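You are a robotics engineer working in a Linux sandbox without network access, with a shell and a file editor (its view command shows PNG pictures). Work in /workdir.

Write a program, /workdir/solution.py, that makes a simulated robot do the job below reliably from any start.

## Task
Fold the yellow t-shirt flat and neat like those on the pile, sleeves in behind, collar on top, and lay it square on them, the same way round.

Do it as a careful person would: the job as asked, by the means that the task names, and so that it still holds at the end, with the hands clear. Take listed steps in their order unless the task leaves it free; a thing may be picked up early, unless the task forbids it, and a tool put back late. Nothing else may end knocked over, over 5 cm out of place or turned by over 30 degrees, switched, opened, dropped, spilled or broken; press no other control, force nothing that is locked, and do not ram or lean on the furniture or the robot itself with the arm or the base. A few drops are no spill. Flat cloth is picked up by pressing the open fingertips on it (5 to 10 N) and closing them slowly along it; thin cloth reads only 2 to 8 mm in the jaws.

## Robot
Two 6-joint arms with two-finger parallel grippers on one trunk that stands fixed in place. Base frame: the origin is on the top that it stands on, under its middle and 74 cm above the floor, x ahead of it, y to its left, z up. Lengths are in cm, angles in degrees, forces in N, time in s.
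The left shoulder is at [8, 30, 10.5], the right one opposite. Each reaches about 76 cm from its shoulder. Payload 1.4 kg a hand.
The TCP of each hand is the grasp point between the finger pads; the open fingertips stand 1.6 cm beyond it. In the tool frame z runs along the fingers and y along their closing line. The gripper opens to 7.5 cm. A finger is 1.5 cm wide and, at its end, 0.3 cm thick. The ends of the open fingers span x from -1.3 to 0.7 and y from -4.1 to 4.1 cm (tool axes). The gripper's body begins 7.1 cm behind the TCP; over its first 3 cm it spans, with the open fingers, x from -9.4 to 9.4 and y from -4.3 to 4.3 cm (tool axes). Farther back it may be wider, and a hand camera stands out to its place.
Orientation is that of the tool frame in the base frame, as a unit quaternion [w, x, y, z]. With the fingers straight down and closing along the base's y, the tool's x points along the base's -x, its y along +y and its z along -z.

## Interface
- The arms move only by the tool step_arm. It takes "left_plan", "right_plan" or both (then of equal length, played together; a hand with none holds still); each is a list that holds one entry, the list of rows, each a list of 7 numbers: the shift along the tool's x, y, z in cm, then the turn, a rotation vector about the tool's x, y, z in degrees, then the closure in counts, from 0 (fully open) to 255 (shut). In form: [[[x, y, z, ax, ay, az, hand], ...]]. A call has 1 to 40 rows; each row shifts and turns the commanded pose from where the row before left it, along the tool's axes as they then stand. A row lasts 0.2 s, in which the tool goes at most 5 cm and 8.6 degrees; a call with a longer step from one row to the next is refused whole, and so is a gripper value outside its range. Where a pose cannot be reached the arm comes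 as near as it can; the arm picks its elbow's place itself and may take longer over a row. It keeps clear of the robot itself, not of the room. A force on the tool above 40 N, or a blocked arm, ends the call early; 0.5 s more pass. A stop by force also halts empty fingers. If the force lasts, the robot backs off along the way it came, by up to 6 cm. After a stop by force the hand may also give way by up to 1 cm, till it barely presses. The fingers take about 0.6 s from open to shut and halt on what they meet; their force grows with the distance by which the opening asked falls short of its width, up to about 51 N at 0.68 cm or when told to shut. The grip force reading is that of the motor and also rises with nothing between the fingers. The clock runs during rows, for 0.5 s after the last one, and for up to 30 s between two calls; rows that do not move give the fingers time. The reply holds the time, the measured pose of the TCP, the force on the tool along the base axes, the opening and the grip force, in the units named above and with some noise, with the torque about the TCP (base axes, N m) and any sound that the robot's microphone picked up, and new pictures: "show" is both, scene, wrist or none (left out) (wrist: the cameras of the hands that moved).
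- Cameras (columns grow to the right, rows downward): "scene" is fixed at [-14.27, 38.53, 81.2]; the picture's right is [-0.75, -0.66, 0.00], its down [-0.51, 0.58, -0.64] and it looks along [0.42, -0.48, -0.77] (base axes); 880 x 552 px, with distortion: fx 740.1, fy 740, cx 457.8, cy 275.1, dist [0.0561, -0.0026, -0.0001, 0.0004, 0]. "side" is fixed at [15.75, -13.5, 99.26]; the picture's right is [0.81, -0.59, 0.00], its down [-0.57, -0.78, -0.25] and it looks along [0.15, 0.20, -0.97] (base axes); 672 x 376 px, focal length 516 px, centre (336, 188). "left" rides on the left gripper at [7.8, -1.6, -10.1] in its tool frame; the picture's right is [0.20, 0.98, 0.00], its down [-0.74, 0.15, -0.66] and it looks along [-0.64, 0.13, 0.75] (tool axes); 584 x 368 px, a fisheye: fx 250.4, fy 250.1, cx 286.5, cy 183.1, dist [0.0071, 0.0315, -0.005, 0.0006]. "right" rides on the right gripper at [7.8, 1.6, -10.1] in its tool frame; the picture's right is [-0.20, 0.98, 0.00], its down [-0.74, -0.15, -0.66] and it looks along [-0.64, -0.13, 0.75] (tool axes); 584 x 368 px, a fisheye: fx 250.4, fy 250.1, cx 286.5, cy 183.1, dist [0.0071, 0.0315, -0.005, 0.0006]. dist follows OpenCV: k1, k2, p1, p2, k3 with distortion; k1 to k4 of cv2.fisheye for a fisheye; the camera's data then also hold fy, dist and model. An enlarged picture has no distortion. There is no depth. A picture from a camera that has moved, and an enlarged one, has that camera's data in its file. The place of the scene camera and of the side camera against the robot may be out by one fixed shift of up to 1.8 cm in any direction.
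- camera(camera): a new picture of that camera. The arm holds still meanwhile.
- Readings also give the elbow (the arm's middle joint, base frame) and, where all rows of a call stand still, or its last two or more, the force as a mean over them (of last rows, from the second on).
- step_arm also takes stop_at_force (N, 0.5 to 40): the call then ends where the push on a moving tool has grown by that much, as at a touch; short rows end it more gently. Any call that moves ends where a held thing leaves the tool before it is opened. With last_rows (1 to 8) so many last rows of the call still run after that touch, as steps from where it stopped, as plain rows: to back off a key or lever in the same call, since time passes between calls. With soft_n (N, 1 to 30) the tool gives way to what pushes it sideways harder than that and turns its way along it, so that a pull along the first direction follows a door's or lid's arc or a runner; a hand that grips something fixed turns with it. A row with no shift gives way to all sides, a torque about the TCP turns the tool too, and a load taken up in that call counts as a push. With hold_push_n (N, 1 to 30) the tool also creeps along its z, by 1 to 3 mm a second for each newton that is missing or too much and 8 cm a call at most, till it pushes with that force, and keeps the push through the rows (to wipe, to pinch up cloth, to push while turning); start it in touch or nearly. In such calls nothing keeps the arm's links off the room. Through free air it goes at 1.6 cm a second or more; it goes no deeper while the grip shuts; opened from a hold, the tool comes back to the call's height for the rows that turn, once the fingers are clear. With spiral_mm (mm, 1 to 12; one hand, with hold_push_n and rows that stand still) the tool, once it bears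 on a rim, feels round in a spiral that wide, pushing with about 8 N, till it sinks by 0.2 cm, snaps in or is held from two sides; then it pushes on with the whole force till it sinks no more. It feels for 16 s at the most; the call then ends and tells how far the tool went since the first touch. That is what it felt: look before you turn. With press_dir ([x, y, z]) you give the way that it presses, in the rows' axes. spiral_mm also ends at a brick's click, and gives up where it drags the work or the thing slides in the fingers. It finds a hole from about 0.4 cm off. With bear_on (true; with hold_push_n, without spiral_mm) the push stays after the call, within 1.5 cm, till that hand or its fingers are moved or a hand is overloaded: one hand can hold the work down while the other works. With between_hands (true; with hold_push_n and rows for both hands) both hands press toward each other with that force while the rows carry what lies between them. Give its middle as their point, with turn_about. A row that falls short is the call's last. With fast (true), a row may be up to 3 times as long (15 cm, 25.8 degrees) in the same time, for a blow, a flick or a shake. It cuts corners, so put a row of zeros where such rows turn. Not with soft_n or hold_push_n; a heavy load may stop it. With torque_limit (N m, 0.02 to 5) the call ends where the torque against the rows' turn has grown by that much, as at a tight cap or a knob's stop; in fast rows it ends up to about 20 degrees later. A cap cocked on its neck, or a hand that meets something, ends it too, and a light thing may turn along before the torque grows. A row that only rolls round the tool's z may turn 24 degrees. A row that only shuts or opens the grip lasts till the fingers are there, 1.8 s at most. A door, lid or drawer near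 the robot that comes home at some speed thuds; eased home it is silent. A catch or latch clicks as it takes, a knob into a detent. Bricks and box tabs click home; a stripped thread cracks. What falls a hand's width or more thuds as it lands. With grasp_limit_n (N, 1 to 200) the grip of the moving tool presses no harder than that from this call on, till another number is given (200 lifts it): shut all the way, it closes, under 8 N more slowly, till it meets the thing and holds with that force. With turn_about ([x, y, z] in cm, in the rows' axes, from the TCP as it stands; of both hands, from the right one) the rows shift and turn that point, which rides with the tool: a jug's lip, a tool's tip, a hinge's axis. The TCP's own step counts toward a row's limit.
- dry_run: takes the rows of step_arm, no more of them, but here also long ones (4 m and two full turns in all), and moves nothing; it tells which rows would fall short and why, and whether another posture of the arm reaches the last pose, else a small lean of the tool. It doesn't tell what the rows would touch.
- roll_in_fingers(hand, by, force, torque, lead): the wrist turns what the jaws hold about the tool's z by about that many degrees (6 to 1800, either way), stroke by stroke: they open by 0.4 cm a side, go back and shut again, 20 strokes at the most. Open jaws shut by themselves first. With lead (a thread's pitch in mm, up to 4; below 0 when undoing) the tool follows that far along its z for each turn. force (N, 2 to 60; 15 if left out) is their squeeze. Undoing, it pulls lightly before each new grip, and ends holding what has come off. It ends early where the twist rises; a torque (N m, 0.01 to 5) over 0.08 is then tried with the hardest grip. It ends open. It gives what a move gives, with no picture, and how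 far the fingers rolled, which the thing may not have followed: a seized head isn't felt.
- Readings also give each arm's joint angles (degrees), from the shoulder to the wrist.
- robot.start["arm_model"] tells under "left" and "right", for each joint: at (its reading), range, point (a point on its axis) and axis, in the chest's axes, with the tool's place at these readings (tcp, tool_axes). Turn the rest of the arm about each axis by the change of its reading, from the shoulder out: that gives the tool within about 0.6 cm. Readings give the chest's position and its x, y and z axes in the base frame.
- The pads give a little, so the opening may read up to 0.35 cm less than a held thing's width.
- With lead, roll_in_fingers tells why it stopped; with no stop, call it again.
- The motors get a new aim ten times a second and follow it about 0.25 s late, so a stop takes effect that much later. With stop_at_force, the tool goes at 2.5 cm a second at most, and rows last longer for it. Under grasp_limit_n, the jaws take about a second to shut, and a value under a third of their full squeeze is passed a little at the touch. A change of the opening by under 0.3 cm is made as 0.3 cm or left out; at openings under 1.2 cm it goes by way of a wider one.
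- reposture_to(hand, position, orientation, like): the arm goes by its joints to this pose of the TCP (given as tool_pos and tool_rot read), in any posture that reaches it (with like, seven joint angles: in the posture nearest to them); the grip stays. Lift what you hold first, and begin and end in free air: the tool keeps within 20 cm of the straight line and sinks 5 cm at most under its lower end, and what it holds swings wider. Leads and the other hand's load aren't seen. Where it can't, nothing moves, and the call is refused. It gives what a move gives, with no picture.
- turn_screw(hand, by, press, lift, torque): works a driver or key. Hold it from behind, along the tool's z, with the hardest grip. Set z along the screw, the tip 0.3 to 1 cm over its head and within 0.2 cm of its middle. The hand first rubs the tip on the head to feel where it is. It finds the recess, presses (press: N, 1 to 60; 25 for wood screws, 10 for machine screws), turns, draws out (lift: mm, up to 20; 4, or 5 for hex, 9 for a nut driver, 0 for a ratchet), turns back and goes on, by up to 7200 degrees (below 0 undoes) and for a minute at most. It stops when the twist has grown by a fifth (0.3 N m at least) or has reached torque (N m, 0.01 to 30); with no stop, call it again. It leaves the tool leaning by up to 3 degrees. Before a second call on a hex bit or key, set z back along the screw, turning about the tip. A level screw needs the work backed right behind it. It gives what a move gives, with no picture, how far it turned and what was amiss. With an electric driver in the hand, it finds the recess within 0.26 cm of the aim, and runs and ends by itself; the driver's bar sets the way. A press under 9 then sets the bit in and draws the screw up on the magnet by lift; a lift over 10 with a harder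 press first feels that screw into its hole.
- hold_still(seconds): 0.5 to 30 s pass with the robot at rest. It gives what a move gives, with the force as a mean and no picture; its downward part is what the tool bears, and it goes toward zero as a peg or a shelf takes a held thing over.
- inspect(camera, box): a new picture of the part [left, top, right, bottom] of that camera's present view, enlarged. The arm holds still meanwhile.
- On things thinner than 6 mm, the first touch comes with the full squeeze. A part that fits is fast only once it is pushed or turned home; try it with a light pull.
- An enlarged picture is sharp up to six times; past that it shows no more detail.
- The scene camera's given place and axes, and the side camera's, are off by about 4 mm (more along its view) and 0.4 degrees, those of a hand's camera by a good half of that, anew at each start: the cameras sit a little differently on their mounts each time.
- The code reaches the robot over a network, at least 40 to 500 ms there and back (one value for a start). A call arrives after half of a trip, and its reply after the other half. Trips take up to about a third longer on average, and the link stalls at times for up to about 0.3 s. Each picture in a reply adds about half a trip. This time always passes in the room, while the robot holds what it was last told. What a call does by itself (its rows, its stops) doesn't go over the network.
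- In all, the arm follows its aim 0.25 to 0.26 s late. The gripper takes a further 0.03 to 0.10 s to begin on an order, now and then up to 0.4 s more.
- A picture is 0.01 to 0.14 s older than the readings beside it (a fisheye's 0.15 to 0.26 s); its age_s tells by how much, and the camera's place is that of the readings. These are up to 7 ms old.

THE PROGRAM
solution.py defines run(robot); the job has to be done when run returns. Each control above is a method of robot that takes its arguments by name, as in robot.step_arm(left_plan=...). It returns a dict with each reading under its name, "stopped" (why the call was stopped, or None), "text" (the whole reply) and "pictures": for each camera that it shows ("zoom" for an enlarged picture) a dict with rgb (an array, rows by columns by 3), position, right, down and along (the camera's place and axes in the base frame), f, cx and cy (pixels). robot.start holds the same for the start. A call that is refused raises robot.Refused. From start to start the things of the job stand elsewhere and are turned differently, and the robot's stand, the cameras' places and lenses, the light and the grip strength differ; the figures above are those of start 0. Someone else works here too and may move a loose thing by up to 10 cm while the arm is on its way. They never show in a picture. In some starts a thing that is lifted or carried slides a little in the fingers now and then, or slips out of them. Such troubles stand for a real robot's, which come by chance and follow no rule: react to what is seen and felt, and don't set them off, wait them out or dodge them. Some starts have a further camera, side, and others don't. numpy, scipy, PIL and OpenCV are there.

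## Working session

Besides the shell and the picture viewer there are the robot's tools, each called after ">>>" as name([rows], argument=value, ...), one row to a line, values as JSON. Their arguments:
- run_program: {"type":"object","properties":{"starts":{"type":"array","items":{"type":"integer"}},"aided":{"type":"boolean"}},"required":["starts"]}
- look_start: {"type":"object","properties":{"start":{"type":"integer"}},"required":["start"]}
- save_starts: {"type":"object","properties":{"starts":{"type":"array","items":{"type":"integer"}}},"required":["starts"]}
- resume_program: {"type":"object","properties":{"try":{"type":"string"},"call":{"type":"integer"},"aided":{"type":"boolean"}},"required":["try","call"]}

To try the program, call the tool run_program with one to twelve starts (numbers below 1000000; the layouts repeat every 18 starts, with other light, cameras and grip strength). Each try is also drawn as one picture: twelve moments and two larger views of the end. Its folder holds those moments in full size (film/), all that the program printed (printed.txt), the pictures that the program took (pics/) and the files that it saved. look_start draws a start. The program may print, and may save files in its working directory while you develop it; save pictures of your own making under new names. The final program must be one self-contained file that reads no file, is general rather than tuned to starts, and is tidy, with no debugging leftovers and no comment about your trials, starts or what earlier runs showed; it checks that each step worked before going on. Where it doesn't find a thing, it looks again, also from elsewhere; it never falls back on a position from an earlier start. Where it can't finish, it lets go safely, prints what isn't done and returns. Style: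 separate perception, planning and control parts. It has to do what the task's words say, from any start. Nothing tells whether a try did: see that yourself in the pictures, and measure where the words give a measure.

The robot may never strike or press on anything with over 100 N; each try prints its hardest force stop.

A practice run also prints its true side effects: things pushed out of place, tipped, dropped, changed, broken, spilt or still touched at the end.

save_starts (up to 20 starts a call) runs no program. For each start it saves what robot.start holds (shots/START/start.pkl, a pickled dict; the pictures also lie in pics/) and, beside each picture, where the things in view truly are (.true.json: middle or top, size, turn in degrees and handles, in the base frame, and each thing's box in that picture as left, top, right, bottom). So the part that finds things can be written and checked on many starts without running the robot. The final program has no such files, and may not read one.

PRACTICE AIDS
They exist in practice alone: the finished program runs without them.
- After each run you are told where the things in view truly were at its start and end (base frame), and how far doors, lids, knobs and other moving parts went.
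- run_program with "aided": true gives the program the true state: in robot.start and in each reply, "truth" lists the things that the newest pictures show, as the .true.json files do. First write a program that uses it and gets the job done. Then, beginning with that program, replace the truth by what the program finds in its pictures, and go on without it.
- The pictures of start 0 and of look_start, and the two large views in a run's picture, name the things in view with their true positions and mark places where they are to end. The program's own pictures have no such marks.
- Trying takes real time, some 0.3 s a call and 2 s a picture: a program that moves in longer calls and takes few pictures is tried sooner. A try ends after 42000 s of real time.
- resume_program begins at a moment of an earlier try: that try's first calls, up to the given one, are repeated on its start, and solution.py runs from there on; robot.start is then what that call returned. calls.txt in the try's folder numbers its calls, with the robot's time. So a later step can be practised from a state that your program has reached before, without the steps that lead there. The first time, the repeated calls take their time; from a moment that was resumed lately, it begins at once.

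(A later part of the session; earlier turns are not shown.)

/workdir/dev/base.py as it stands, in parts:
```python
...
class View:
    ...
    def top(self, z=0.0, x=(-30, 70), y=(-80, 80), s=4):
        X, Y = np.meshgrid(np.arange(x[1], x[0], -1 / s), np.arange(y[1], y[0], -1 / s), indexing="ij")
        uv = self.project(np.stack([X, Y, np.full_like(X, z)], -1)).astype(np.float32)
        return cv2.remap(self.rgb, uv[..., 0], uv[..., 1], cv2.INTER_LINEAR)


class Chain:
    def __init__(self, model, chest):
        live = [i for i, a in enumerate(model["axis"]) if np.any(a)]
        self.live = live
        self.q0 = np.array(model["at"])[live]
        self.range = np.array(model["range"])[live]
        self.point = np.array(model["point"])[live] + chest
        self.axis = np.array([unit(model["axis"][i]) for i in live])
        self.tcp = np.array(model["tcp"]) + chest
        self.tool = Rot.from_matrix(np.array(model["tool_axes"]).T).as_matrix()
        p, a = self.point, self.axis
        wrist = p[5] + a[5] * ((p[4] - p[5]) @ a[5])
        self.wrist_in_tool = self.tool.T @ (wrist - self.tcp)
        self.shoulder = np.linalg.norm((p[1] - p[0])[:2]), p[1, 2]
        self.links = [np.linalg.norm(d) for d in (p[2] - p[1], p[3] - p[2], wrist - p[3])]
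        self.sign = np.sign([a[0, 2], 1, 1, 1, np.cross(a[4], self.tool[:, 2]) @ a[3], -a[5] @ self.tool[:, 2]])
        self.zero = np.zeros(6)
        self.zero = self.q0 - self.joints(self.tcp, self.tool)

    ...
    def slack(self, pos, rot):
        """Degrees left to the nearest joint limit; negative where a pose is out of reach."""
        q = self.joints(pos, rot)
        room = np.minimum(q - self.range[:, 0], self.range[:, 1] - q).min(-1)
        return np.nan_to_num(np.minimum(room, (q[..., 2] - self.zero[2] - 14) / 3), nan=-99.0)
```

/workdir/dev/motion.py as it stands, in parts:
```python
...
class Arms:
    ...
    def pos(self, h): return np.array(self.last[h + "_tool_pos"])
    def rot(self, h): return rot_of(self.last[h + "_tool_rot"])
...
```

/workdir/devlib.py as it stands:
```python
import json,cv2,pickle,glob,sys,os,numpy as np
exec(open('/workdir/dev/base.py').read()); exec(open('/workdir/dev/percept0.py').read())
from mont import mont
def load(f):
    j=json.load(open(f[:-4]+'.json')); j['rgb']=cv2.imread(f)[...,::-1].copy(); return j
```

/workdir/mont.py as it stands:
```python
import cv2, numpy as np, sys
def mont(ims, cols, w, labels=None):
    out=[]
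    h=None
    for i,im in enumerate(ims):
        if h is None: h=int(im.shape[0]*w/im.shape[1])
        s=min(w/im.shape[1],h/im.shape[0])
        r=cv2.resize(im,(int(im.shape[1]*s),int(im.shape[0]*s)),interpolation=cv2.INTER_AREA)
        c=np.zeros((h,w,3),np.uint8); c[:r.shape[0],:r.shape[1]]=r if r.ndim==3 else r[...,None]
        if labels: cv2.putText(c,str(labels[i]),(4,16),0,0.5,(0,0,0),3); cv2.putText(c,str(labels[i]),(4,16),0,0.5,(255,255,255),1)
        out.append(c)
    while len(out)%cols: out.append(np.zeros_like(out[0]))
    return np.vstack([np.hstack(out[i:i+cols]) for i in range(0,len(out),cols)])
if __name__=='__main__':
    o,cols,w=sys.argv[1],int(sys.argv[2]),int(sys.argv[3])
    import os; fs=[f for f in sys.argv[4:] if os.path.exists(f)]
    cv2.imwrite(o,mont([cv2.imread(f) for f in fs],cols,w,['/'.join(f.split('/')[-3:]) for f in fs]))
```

```bash
cd /workdir && python - <<'EOF'
exec(open('/workdir/devlib.py').read())
ims=[];L=[]
for s in list(range(18)):
    st=pickle.load(open(f'shots/{s}/start.pkl','rb'))
    p=st['pictures']
    print(s,p['side']['position'],p['scene']['position'])
    a=[View(p[c]).top(0,x=(-15,60),y=(-75,75),s=2) for c in('side','scene')]
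    ims.append(np.hstack(a)[...,::-1].copy()); L.append(s)
cv2.imwrite('tmp/a.jpg',mont(ims,3,600,L))
EOF
```

```text
0 [ 15.75 -13.5   99.26] [-14.27  38.53  81.2 ]
1 [  4.37   1.11 100.47] [  2.13 -65.97  64.57]
2 [ 31.51   4.29 100.86] [ 13.22 -53.45  81.96]
3 [ 6.87 15.88 99.86] [66.46 11.46 84.85]
4 [ 16.84   7.87 100.91] [ 28.38 -49.56  83.59]
5 [  9.38  -1.27 102.  ] [-23.01  58.95  60.02]
6 [ 4.00e-02 -4.85e+00  9.81e+01] [ 92.91 -66.64  79.49]
7 [ 3.47 13.86 99.46] [  8.74 -52.66  81.76]
8 [  9.68   4.09 101.32] [-13.88 -56.3   69.33]
9 [ 28.29  11.44 136.5 ] [23.13 47.02 87.44]
10 [ 12.8    8.06 102.71] [-18.45 -53.32  73.15]
11 [  2.49  -0.29 102.32] [ 3.38 63.26 72.11]
12 [10.71 17.89 99.71] [ 13.76 -83.17 101.77]
13 [ 15.7   13.33 135.7 ] [ 11.56 -51.49  82.42]
14 [ 16.63 -11.51  99.82] [76.38  7.24 77.02]
15 [  4.73   9.7  100.74] [67.86  9.3  83.94]
16 [-8.6   5.91 96.49] [ -5.1  -53.89  75.88]
17 [ 15.49  -9.58 101.8 ] [  5.77 -65.16  68.38]
```

View /workdir/tmp/a.jpg

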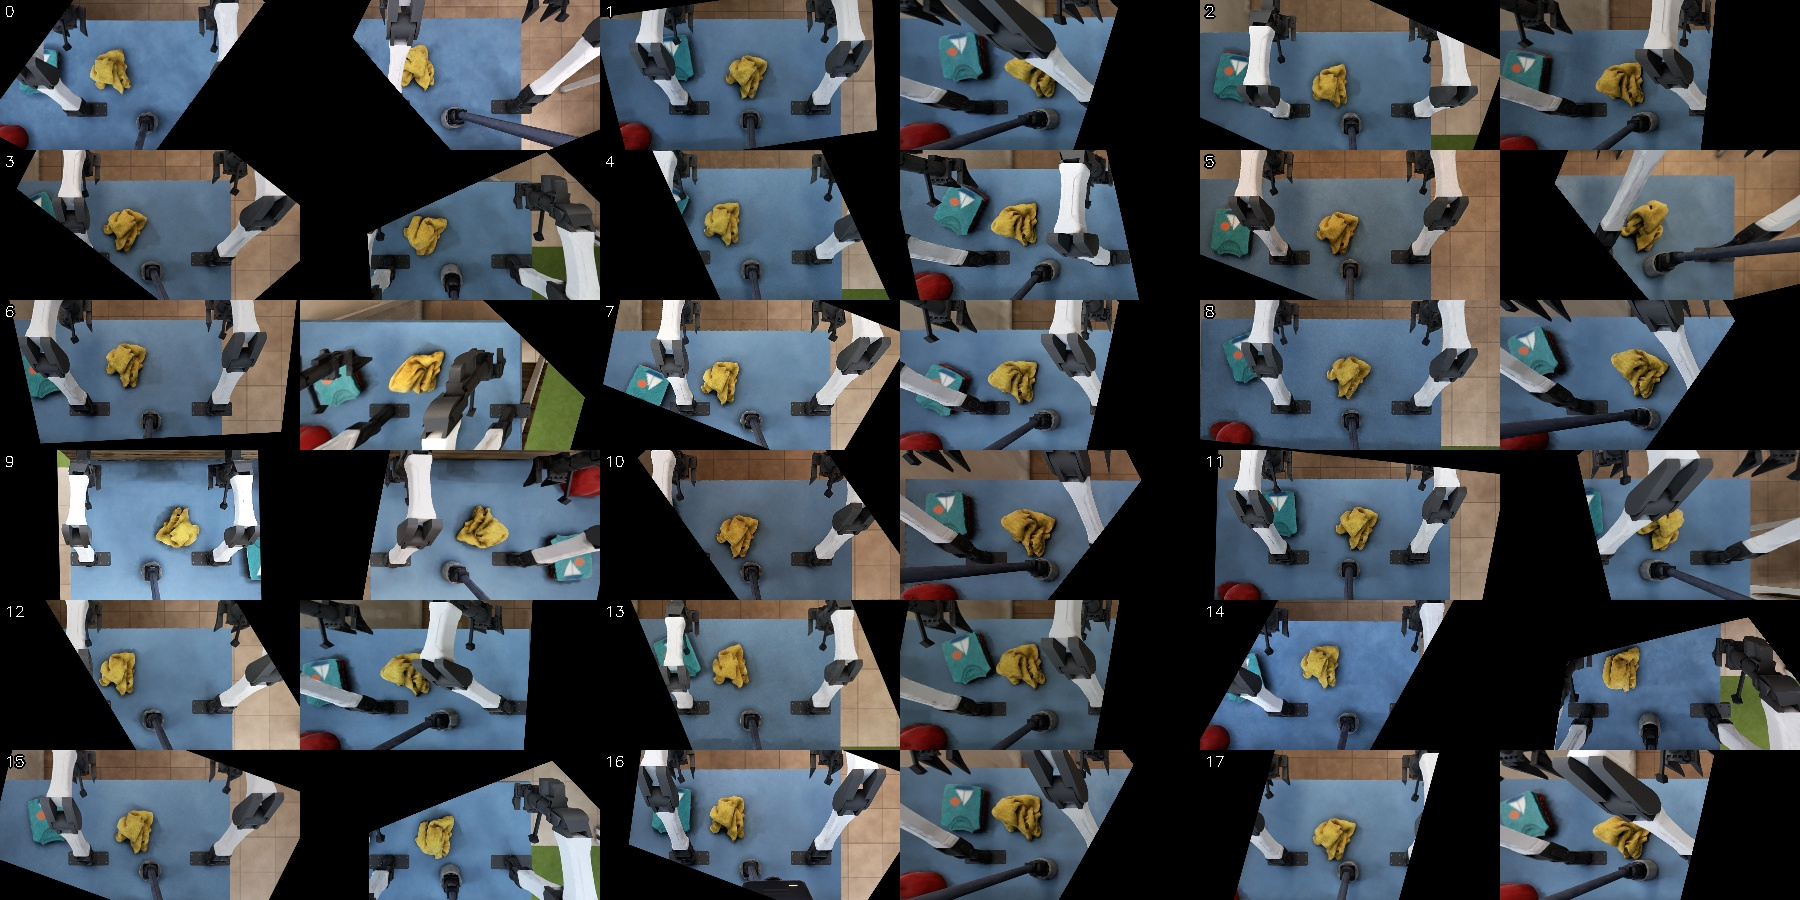

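```bash
mkdir -p /workdir/src && cd /workdir && cat > src/a_model.py <<'EOF'
"""Spread out the yellow t-shirt, fold it like those on the pile and lay it on them.

Lengths are in cm and angles in degrees, in the robot's base frame. The file has four parts:
models (robot, cameras, shirt), perception, planning and control.
"""
from dataclasses import dataclass, replace

import cv2
import numpy as np
from scipy import ndimage, optimize
from scipy.spatial import cKDTree
from scipy.spatial.transform import Rotation

# ======================================================================================
# Models
# ======================================================================================

HANDS = ("left", "right")
SIDE = {"left": 1, "right": -1}
UP = np.array([0.0, 0.0, 1.0])
FINGERS_DOWN = np.diag([-1.0, 1.0, -1.0])
TIP_IN_TOOL = np.array([-0.3, 0.0, 1.6])
FULL_GAP = 7.5

# Upright parts of the stand (x, y, height, radius), and the plates under the arms.
POSTS = np.array([[0, 0, 3, 5.8], [0, 0, 110, 2.5], [6, 30, 10, 5.0], [6, -30, 10, 5.0]])
PLATE_X, PLATE_Y = (2.4, 9.6), (20.0, 40.0)

# Balls (x, y, z, radius) that enclose the left hand and its camera, in the tool frame.
HAND_BALLS = np.array([[-0.3, 0, -0.5, 1.8], [-1.8, 0, -4.5, 3.0], [-4.4, 2, -8.6, 3.4], [-4.4, -2, -8.6, 3.4],
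                       [-4.4, 0, -13, 3.4], [2.5, -0.9, -10.6, 1.4], [8.2, -1.6, -10.6, 2.2]])


def length(v):
    return np.linalg.norm(v, axis=-1)


def unit(v):
    return np.asarray(v, float) / np.maximum(length(v), 1e-9)[..., None]


def angle_of(v):
    return np.degrees(np.arctan2(v[..., 1], v[..., 0]))


def heading(angle):
    return np.stack([np.cos(np.radians(angle)), np.sin(np.radians(angle))], -1)


def wrapped(angle, period=360.0):
    return (angle + period / 2) % period - period / 2


def turned(points, angle):
    """Plane points turned about the origin."""
    points = np.asarray(points, float)
    return points[..., :1] * heading(angle) + points[..., 1:2] * heading(angle + 90)


def at_height(points, z):
    points = np.asarray(points, float)[..., :2]
    return np.concatenate([points, np.full_like(points[..., :1], z)], -1)


def matrix_of(quaternion):
    return Rotation.from_quat(np.roll(quaternion, -1)).as_matrix()


def resampled(line, step):
    """Points at even steps along a polyline."""
    line = np.asarray(line, float)
    run = np.r_[0, np.cumsum(length(np.diff(line, axis=0)))]
    count = max(int(round(run[-1] / step)), 2)
    stops = (np.arange(count) + 0.5) * run[-1] / count
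    return np.stack([np.interp(stops, run, column) for column in line.T], -1)


class Chain:
    """Closed-form kinematics and rough shape of one arm. Poses are given at the fingertips."""

    def __init__(self, hand, model, chest):
        live = [i for i, axis in enumerate(model["axis"]) if np.any(axis)]
        point, axis = np.array(model["point"])[live] + chest, unit(np.array(model["axis"])[live])
        tool = Rotation.from_matrix(np.array(model["tool_axes"]).T).as_matrix()
        tip = np.array(model["tcp"]) + chest + tool @ TIP_IN_TOOL
        wrist = point[5] + axis[5] * ((point[4] - point[5]) @ axis[5])
        self.range = np.array(model["range"])[live]
        self.foot = point[0, :2]
        self.shoulder = length((point[1] - point[0])[:2]), point[1, 2]
        self.links = length(np.diff([*point[1:4], wrist], axis=0))
        self.wrist_in_tool = tool.T @ (wrist - tip)
        self.hand_balls = HAND_BALLS[:, :3] * [1, SIDE[hand], 1] - TIP_IN_TOOL
        self.radii = np.r_[HAND_BALLS[:, 3], 4.2, 4.4, 3.8, 3.8, 3.8, 5.2, 3.8, 3.8, 3.8, 4.2]
        self.sign = np.sign([axis[0, 2], 1, 1, 1, np.cross(axis[4], tool[:, 2]) @ axis[3], -axis[5] @ tool[:, 2]])
        self.zero = np.array(model["at"])[live] - self._solve(tip, tool)[0]

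    def _solve(self, tip, rot):
        """Angles, and the places of wrist, forearm end, elbow and shoulder; NaN where out of reach."""
        wrist = tip + rot @ self.wrist_in_tool
        flat = wrist[..., :2] - self.foot
        out = at_height(unit(flat), 0.0)
        along = rot[..., 2]
        pitch = np.arctan2((along * out).sum(-1), along[..., 2]) % (2 * np.pi)
        swing = np.arcsin(np.clip(along[..., 1] * out[..., 0] - along[..., 0] * out[..., 1], -1, 1))

        def ray(tilt):
            return out * np.sin(tilt)[..., None] + UP * np.cos(tilt)[..., None]

        hinge = ray(pitch + np.pi / 2)
        roll = np.arctan2((rot[..., 1] * hinge).sum(-1), (rot[..., 0] * hinge).sum(-1))
        a, b, c = self.links
        r = length(flat) - self.shoulder[0] - c * np.sin(pitch)
        z = wrist[..., 2] - self.shoulder[1] - c * np.cos(pitch)
        with np.errstate(invalid="ignore"):
            elbow = np.arccos((r * r + z * z - a * a - b * b) / (2 * a * b))
        upper = np.arctan2(r, z) - np.arctan2(b * np.sin(elbow), a + b * np.cos(elbow))
        angles = np.stack([np.arctan2(flat[..., 1], flat[..., 0]), upper, elbow, pitch - upper - elbow, swing, roll], -1)
        shoulder = at_height(self.foot, self.shoulder[1]) + self.shoulder[0] * out
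        return np.degrees(angles) * self.sign, (wrist, wrist - c * ray(pitch), shoulder + a * ray(upper), shoulder)

    def slack(self, tip, rot):
        """Degrees left to the nearest joint limit; negative where a pose is out of reach."""
        angles = self._solve(tip, rot)[0]
        room = np.minimum(angles + self.zero - self.range[:, 0], self.range[:, 1] - angles - self.zero).min(-1)
        return np.nan_to_num(np.minimum(room, (angles[..., 2] - 14) / 3), nan=-99.0)

    def balls(self, tip, rot):
        """Centres of the balls that enclose hand and arm."""
        wrist, end, elbow, shoulder = self._solve(tip, rot)[1]
        arm = [wrist] + [a + share * (b - a) for a, b in ((end, elbow), (elbow, shoulder))
                         for share in (0, 0.25, 0.5, 0.75)] + [shoulder]
        hand = tip[..., None, :] + self.hand_balls @ np.swapaxes(rot, -1, -2)
        return np.concatenate([hand, np.stack(arm, -2)], -2)

    def clearance(self, balls):
        """Least gap of hand and forearm to the stand, and of the hand to its own upper arm."""
        hand, free = len(HAND_BALLS), len(self.radii) - 4
        offset = balls[..., :free, None, :] - POSTS[:, :3]
        offset[..., 2] = np.maximum(offset[..., 2], 0)
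        stand = length(offset) - POSTS[:, 3] - self.radii[:free, None]
        own = length(balls[..., :hand, None, :] - balls[..., None, free:, :]) - self.radii[:hand, None] - self.radii[free:]
        return np.minimum(stand.min((-2, -1)), own.min((-2, -1)))

    def bearing(self, point):
        return angle_of(np.asarray(point, float)[..., :2] - self.foot)


class View:
    """One picture with its camera."""

    def __init__(self, picture, shift=0.0):
        self.rgb = picture["rgb"]
        self.pos = np.array(picture["position"], float) + shift
        self.axes = np.array([picture["right"], picture["down"], picture["along"]], float)
        self.focal = np.array([picture["f"], picture.get("fy", picture["f"])], float)
        self.centre = np.array([picture["cx"], picture["cy"]], float)
        self.dist = np.array(picture.get("dist", np.zeros(5)), float)
        self.fisheye = picture.get("model") == "fisheye"

    def project(self, points):
        """Pixels of points in space; far outside the picture for points out of view."""
        d = (np.asarray(points, float) - self.pos) @ self.axes.T
        k = self.dist
        if self.fisheye:
            r = np.maximum(length(d[..., :2]), 1e-9)
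            a = np.arctan2(r, d[..., 2])
            a2 = a * a
            xy = d[..., :2] * (a * (1 + a2 * (k[0] + a2 * (k[1] + a2 * (k[2] + a2 * k[3])))) / r)[..., None]
            ahead = a < 1.0
        else:
            x, y = np.moveaxis(d[..., :2] / np.maximum(d[..., 2:], 1), -1, 0)
            r2 = np.minimum(x * x + y * y, 4)
            s = 1 + r2 * (k[0] + r2 * (k[1] + r2 * k[4]))
            xy = np.stack([x * s + 2 * k[2] * x * y + k[3] * (r2 + 2 * x * x),
                           y * s + k[2] * (r2 + 2 * y * y) + 2 * k[3] * x * y], -1)
            ahead = d[..., 2] > 1
        return np.where(ahead[..., None], xy * self.focal + self.centre, -1e4)

    def on_plane(self, pixels, z):
        """Where the rays through these pixels meet the level plane at height z."""
        pixels = np.asarray(pixels, float)
        camera = np.array([[self.focal[0], 0, self.centre[0]], [0, self.focal[1], self.centre[1]], [0, 0, 1]])
        undistort = cv2.fisheye.undistortPoints if self.fisheye else cv2.undistortPoints
        rays = at_height(undistort(pixels.reshape(-1, 1, 2), camera, self.dist).reshape(pixels.shape), 1.0) @ self.axes
        return (self.pos + rays * (z - self.pos[2]) / np.minimum(rays[..., 2:], -1e-3))[..., :2]


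class Pattern:
    """The flat shirt: x runs from the collar down to the hem, y across from the middle."""
    LENGTH = 45.0
    NECK, SLEEVE_TIP, CUFF_END, ARMPIT, HEM = (0.0, 5.35), (11.3, 25.2), (19.2, 20.0), (18.5, 16.7), (LENGTH, 16.5)
    MIDDLE = np.array([LENGTH / 2, 0.0])
    PRINT = np.array([17.0, 0.0])

    def __init__(self):
        half = [[self.HEM, self.ARMPIT], [self.ARMPIT, self.CUFF_END], [self.CUFF_END, self.SLEEVE_TIP],
                [self.SLEEVE_TIP, (7.7, 20.0), (4.4, 13.8), self.NECK]]
        mirrored = [np.array(edge[::-1]) * [1, -1] for edge in half[::-1]]
        hem = [mirrored[-1][-1], self.HEM]
        neck = [self.NECK, (0.9, 2.5), (1.1, 0.0), (0.9, -2.5), mirrored[0][0]]
        edges = [resampled(edge, 1.0) for edge in [hem, *half, neck, *mirrored]]
        self.points = np.concatenate(edges)
        self.normals = np.concatenate([turned(unit(np.gradient(edge, axis=0)), -90) for edge in edges])
        self.edge = np.concatenate([np.full(len(edge), i) for i, edge in enumerate(edges)])
        self.tree = cKDTree(self.points)

    def contains(self, points):
        nearest = self.tree.query(points)[1]
        return ((points - self.points[nearest]) * self.normals[nearest]).sum(-1) < 0.5


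PATTERN = Pattern()
EOF
cat > devlib.py <<'EOF'
import json,cv2,pickle,glob,sys,os,time,numpy as np
for _f in sorted(glob.glob('/workdir/src/[a-d]_*.py')): exec(compile(open(_f).read(),_f,'exec'))
if os.path.exists('/workdir/src/dev.py'): exec(open('/workdir/src/dev.py').read())
from mont import mont
np.set_printoptions(precision=1,suppress=True,linewidth=200)
def load(f):
    j=json.load(open(f[:-4]+'.json')); j['rgb']=cv2.imread(f)[...,::-1].copy(); return j
def shot(s): return pickle.load(open(f'/workdir/shots/{s}/start.pkl','rb'))
EOF
python - <<'EOF'
exec(open('/workdir/devlib.py').read())
st=shot(0); ch={h:Chain(h,st['arm_model'][h],np.array(st['chest position'])) for h in HANDS}
def leaning(l):
    l=np.radians(l); return Rotation.from_rotvec([l[1],-l[0],0]).as_matrix()
def R(yaw,l=(0,0)): return leaning(l)@Rotation.from_euler('z',yaw,degrees=True).as_matrix()@FINGERS_DOWN
c=ch['left']
for k in range(5):
    o=pickle.load(open(f'runs/007_start{k}/out.pkl','rb')); print('rel',o[0][0])
    for x in (18,15,12,9,6):
        d={}
        for rel,xx,y,t in o:
            if xx!=x: continue
            r=R(c.bearing([x,y])+rel)
            cl=min(c.clearance(c.balls(np.array([x,y,z])+r@TIP_IN_TOOL,r)) for z in(1.8,6,10))
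            d[y]=('B' if 'body' in t else '.')+'%-4.0f'%cl
        print('%3d'%x,''.join(d.get(y,'     ') for y in range(-9,31,3)))
for k in (5,6):
    o=pickle.load(open(f'runs/007_start{k}/out.pkl','rb'))
    for lean in (0,20):
      for yaw in (0,45,90):
        s=''
        for sep,l,y,t in o:
            if l!=lean or y!=yaw: continue
            pl,pr=([30,sep/2],[30,-sep/2]) if k==5 else ([30-sep/2,0],[30+sep/2,0])
            rl,rr=R(-yaw,(0,-lean)),R(yaw,(0,lean))
            a=ch['left'].balls(np.r_[pl,1.8]+rl@TIP_IN_TOOL,rl); b=ch['right'].balls(np.r_[pr,1.8]+rr@TIP_IN_TOOL,rr)
            s+=('A' if 'other' in t else '.')+'%-5.1f'%(length(a[:,None]-b)-c.radii[:,None]-c.radii).min()
        print(k,lean,yaw,s)
ims=[]
for s,cam in((6,'scene'),(0,'scene'),(3,'scene'),(8,'side')):
    st=shot(s); v=View(st['pictures'][cam]); im=v.rgb[...,::-1].copy()
    for h in HANDS:
        r=matrix_of(st[h+'_tool_rot']); B=ch[h].balls(st[h+'_tool_pos']+r@TIP_IN_TOOL,r)
        for b,rad in zip(B,c.radii): cv2.circle(im,tuple(int(a) for a in v.project(b)),int(abs(rad*v.focal[0]/((b-v.pos)@v.axes[2]))),(0,255,0),1)
    ims.append(im)
cv2.imwrite('tmp/a.jpg',mont(ims,2,700))
EOF
```

```text
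rel -90
 18 .5   .6   .6   .6   .6   .7   .8   .10  .8   .6   .4   .3   B2   B1   
 15 .3   .4   .4   .3   .4   .5   .6   .7   .6   B4   B2   B0   B-1  B-1  
 12 .1   B1   B1   B1   B1   .2   .3   .5   B5   B3   B0   B-2            
  9 .-1  B-1  B-1  B-2  B-2  B0   B2   .4   B4   B2   B-1                 
  6 B-3  B-4                 B-2  B1   .3   .4   .1   .-1                 
rel -45
 18 .7   .7   .7   .7   .7   .7   .8   .7   .5   .3   .2   .1   B0   B-0  
 15 .4   .5   .5   .5   .4   .5   .6   .6   .4   .2   B0   B-1  B-1  B-2  
 12 .2   .2   .3   B2   B2   B2   .3   .5   .3   B1   B-1  B-2            
  9 .-0  .0   B-0  B-1  B-1  B-0  B1   .4   .2   B0   B-1                 
  6 .-3  B-2                 B-3  B-0  B2   .2   B-0  B-2                 
rel 0
 18 .8   .9   .9   .10  .10  .9   .8   .5   .3   .1   B-1  B-2  B-3  B-3  
 15 .6   .7   .7   .7   .7   .7   .6   .4   .1   B-1  B-3  B-4  B-4  B-4  
 12 .4   .5   .5   .4   .4   .4   .5   .3   B0   B-2  B-4  B-4            
  9 .2   .2   B2   B1   B1   B1   .2   .2   B-1  B-3  B-4                 
  6 .-0  B-0                 B-2  B0   B2   B-1  B-3  B-4                 
rel 45
 18 .7   .6   .5   .5   .6   .7   .9   .10  .8   .6   .5   .4   .3   .3   
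 15 .5   .3   .2   .3   .4   .6   .8   .9   .7   .5   .3   .2   B2   B1   
 12 .2   .0   .-0  .1   .3   .5   .7   .8   .6   .4   .2   B1             
  9 .0   B-2  B-3  .-0  .2   .3   .5   .6   .5   .3   B2                  
  6 .-0  B-3                 B0   .2   .4   .5   B3   B1                  
rel 90
 18 .11  .9   .8   .7   .7   .7   .7   .8   .8   .6   .4   .3   B2   B1   
 15 .9   .7   .5   .4   .3   .3   .4   .6   .6   .4   B2   B0   B-1  B-1  
 12 .7   .5   .3   .1   .-0  .0   .2   .4   .5   B3   B0   B-2            
  9 .5   .3   .1   .-2  B-4  B-1  .2   .4   B4   B2   B-1                 
  6 .3   .1                  .0   .3   .6   B4   B1   B-1                 
5 0 0 A-6.8 A-3.8 A-0.8 A2.2  .5.2  .8.2  .11.2 
5 0 45 A-6.6 A-8.0 A-5.9 A-2.9 A0.1  A3.1  A6.1  
5 0 90 A-5.6 A-7.0 A-7.6 A-4.6 A-1.6 A1.4  A4.4  
5 20 0 A-0.7 .2.3  .5.3  .8.3  .11.3 .14.3 .17.3 
5 20 45 A-5.4 A-2.4 A0.6  .3.6  .6.6  .9.6  .12.6 
5 20 90 A-5.2 A-2.2 A0.8  A3.8  .6.8  .9.8  .12.8 
6 0 0 A-4.8 A-3.1 A-2.3 .-3.5 .-1.6 .1.1  .4.0  
6 0 45 A-6.3 A-4.8 A-4.8 A-3.3 A-1.1 A-0.0 A1.5  
6 0 90 A-4.1 A-5.6 A-5.3 A-3.2 A-2.1 A-0.7 A0.2  
6 20 0 .-2.3 .-0.7 .-1.1 .-1.9 .-0.6 .1.8  .4.5  
6 20 45 A-5.3 A-2.5 A0.4  .2.5  .4.4  .6.4  .8.5  
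6 20 90 A-4.4 .-3.0 A-0.3 .2.5  .5.4  .8.4  .10.5 
```

View /workdir/tmp/a.jpg

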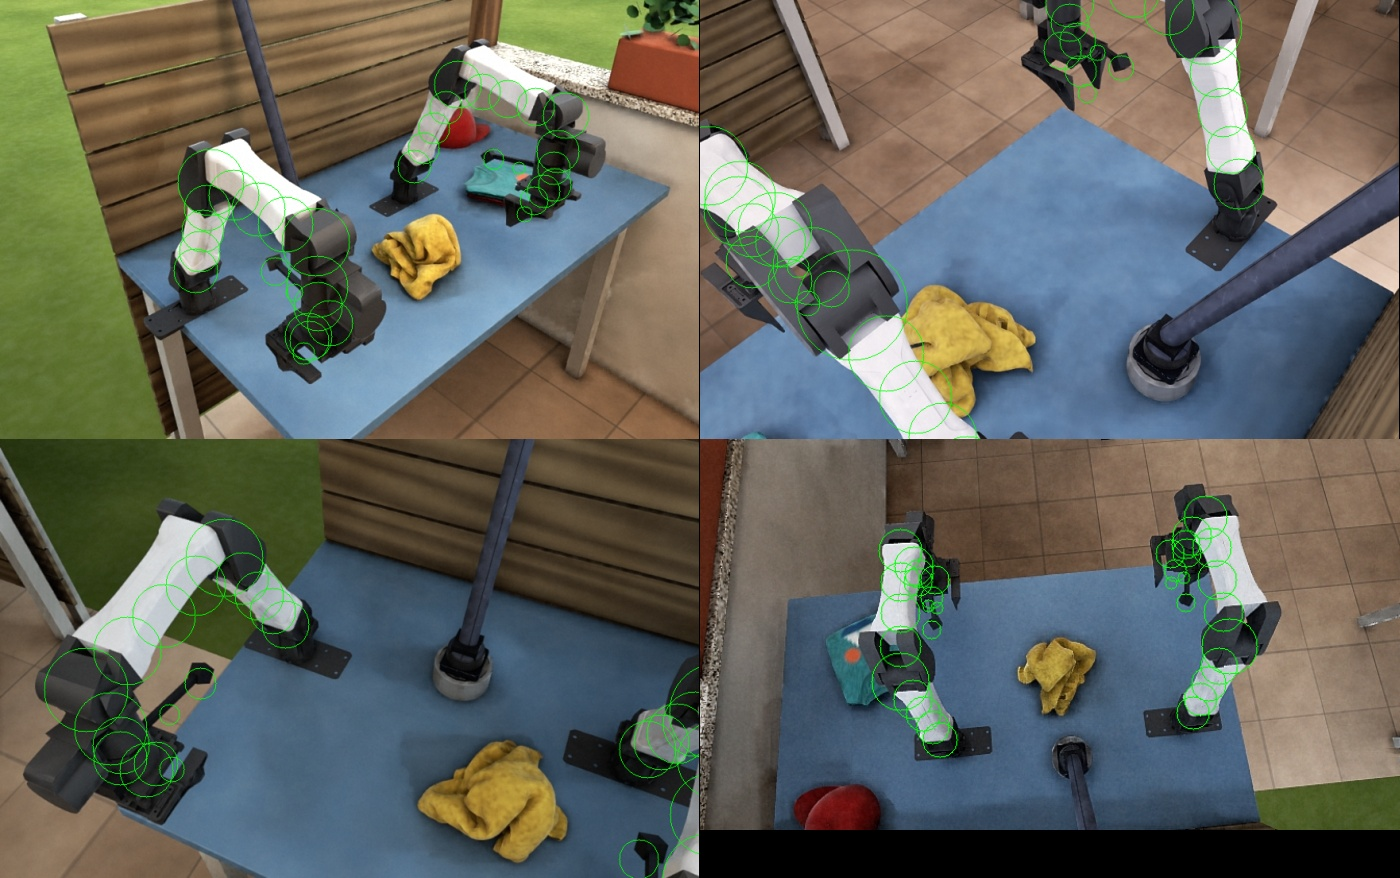

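```bash
cd /workdir && python - <<'EOF'
s=open('src/a_model.py').read()
s=s.replace('''HAND_BALLS = np.array([[-0.3, 0, -0.5, 1.8], [-1.8, 0, -4.5, 3.0], [-4.4, 2, -8.6, 3.4], [-4.4, -2, -8.6, 3.4],
                       [-4.4, 0, -13, 3.4], [2.5, -0.9, -10.6, 1.4], [8.2, -1.6, -10.6, 2.2]])''','''HAND_BALLS = np.array([[-0.3, 2.5, -0.5, 1.8], [-0.3, -2.5, -0.5, 1.8], [-2.5, 3, -5.2, 2.8], [-2.5, -3, -5.2, 2.8],
                       [-4.4, 2.8, -8.4, 3.6], [-4.4, -2.8, -8.4, 3.6], [-4.4, 0, -13, 3.4],
                       [2.5, -0.9, -11.6, 1.6], [8.8, -1.7, -11.4, 2.2]])''')
s=s.replace("self.radii = np.r_[HAND_BALLS[:, 3], 4.2, 4.4, 3.8, 3.8, 3.8, 5.2, 3.8, 3.8, 3.8, 4.2]","self.radii = np.r_[HAND_BALLS[:, 3], 3.8, 4.0, 4.4, 3.8, 3.8, 3.8, 4.8, 5.2, 3.8, 3.8, 3.8, 4.2]")
s=s.replace('''"""Angles, and the places of wrist, forearm end, elbow and shoulder; NaN where out of reach."""''','''"""Joint angles and the places of the joints from wrist to shoulder; NaN where out of reach."""''')
s=s.replace("return np.degrees(angles) * self.sign, (wrist, wrist - c * ray(pitch), shoulder + a * ray(upper), shoulder)","""places = wrist, wrist - 5.5 * hinge, wrist - c * ray(pitch), shoulder + a * ray(upper), shoulder
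        return np.degrees(angles) * self.sign, places, ray(upper + elbow - np.pi / 2)""")
s=s.replace('''        wrist, end, elbow, shoulder = self._solve(tip, rot)[1]
        arm = [wrist] + [a + share * (b - a) for a, b in ((end, elbow), (elbow, shoulder))
                         for share in (0, 0.25, 0.5, 0.75)] + [shoulder]''','''        _, (wrist, motor, end, elbow, shoulder), crest = self._solve(tip, rot)
        links = (end, elbow + 5 * crest), (elbow, shoulder)
        arm = [wrist, motor] + [a + share * (b - a) for a, b in links for share in (0, 0.25, 0.5, 0.75)] + [shoulder]''')
open('src/a_model.py','w').write(s)
EOF
cat > tmp/t1.py <<'EOF'
exec(open('/workdir/devlib.py').read())
st=shot(0); ch={h:Chain(h,st['arm_model'][h],np.array(st['chest position'])) for h in HANDS}
def leaning(l):
    l=np.radians(l); return Rotation.from_rotvec([l[1],-l[0],0]).as_matrix()
def R(yaw,l=(0,0)): return leaning(l)@Rotation.from_euler('z',yaw,degrees=True).as_matrix()@FINGERS_DOWN
c=ch['left']
for k in range(5):
    o=pickle.load(open(f'runs/007_start{k}/out.pkl','rb')); B=[];K=[]
    for rel,x,y,t in o:
        r=R(c.bearing([x,y])+rel)
        cl=min(c.clearance(c.balls(np.array([x,y,z])+r@TIP_IN_TOOL,r)) for z in(1.8,6,10))
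        if np.isfinite(cl) and x>5:(B if 'body' in t else K).append((round(float(cl),1),x,y))
    print(rel,sorted(B)[-4:],sorted(K)[:3])
for k in (5,6):
    o=pickle.load(open(f'runs/007_start{k}/out.pkl','rb'))
    for lean in (0,20):
      for yaw in (0,45,90):
        s=''
        for sep,l,y,t in o:
            if l!=lean or y!=yaw: continue
            pl,pr=([30,sep/2],[30,-sep/2]) if k==5 else ([30-sep/2,0],[30+sep/2,0])
            rl,rr=R(-yaw,(0,-lean)),R(yaw,(0,lean))
            a=ch['left'].balls(np.r_[pl,1.8]+rl@TIP_IN_TOOL,rl); b=ch['right'].balls(np.r_[pr,1.8]+rr@TIP_IN_TOOL,rr)
            s+=('A' if 'other' in t else '.')+'%-5.1f'%(length(a[:,None]-b)-c.radii[:,None]-c.radii).min()
        print(k,lean,yaw,s)
EOF
python tmp/t1.py
```

```text
Traceback (most recent call last):
  File "/workdir/tmp/t1.py", line 11, in <module>
    cl=min(c.clearance(c.balls(np.array([x,y,z])+r@TIP_IN_TOOL,r)) for z in(1.8,6,10))
  File "/workdir/tmp/t1.py", line 11, in <genexpr>
    cl=min(c.clearance(c.balls(np.array([x,y,z])+r@TIP_IN_TOOL,r)) for z in(1.8,6,10))
           ~~~~~~~~~~~^^^^^^^^^^^^^^^^^^^^^^^^^^^^^^^^^^^^^^^^^^^^
  File "/workdir/src/a_model.py", line 143, in clearance
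    own = length(balls[..., :hand, None, :] - balls[..., None, free:, :]) - self.radii[:hand, None] - self.radii[free:]
          ~~~~~~~~~~~~~~~~~~~~~~~~~~~~~~~~~~~~~~~~~~~~~~~~~~~~~~~~~~~~~~~~~~~~~~~~~~~~~~~~~~~~~~~~~~^~~~~~~~~~~~~~~~~~~
ValueError: operands could not be broadcast together with shapes (9,3) (4,) 
```

```bash
cd /workdir && sed -i 's/3.8, 4.0, 4.4, 3.8, 3.8, 3.8, 4.8, 5.2, 3.8, 3.8, 3.8, 4.2/3.8, 4.0, 4.4, 3.8, 3.8, 4.4, 5.5, 3.8, 3.8, 3.8, 4.2/' src/a_model.py && python tmp/t1.py
```

```text
-90 [(1.7, 12, 18), (3.1, 9, 15), (3.2, 15, 18), (4.3, 12, 15)] [(-3.5, 6, -12), (-2.4, 6, 21), (-1.3, 9, -12)]
-45 [(0.5, 15, 21), (0.8, 12, 3), (0.9, 12, 18), (1.5, 12, 6)] [(-2.7, 6, -15), (-2.5, 6, -9), (-0.8, 9, -15)]
0 [(-0.4, 6, -6), (-0.2, 6, 12), (-0.2, 9, -3), (-0.2, 12, 15)] [(-0.9, 6, -15), (-0.6, 6, -12), (-0.4, 6, -9)]
45 [(0.2, 9, 21), (0.2, 15, 27), (1.5, 6, -12), (2.6, 6, 18)] [(-0.9, 12, -3), (-0.5, 6, -9), (-0.3, 9, 0)]
90 [(2.3, 6, -15), (3.2, 6, 15), (3.4, 9, 15), (4.0, 9, -15)] [(-2.1, 9, 0), (-0.9, 12, 3), (-0.4, 6, -6)]
5 0 0 A-5.6 A-7.5 A-5.3 A-2.0 .1.3  .4.6  .7.9  
5 0 45 A-6.6 A-8.0 A-7.0 A-7.1 A-5.7 A-2.5 A0.8  
5 0 90 A-4.6 A-7.0 A-7.6 A-4.6 A-7.1 A-5.7 A-2.5 
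5 20 0 A-3.7 .-1.0 .2.0  .5.0  .8.0  .11.0 .14.0 
5 20 45 A-7.0 A-4.0 A-1.0 .2.0  .5.0  .8.0  .11.0 
5 20 90 A-7.2 A-5.6 A-2.3 A0.9  .4.2  .7.5  .10.8 
6 0 0 A-4.8 A-3.3 A-1.6 .-3.3 .-2.0 .0.7  .2.7  
6 0 45 A-5.3 A-4.2 A-3.3 A-2.3 A-0.6 A-0.6 A-2.8 
6 0 90 A-4.0 A-3.4 A-3.2 A-1.9 A-0.9 A-0.5 A-1.4 
6 20 0 .-3.2 .-1.1 .-1.0 .-2.3 .-1.3 .1.0  .2.8  
6 20 45 A-5.8 A-3.9 A-1.4 .1.4  .4.2  .6.3  .7.9  
6 20 90 A-5.8 .-4.3 A-2.1 .0.6  .3.5  .6.2  .7.7  
```

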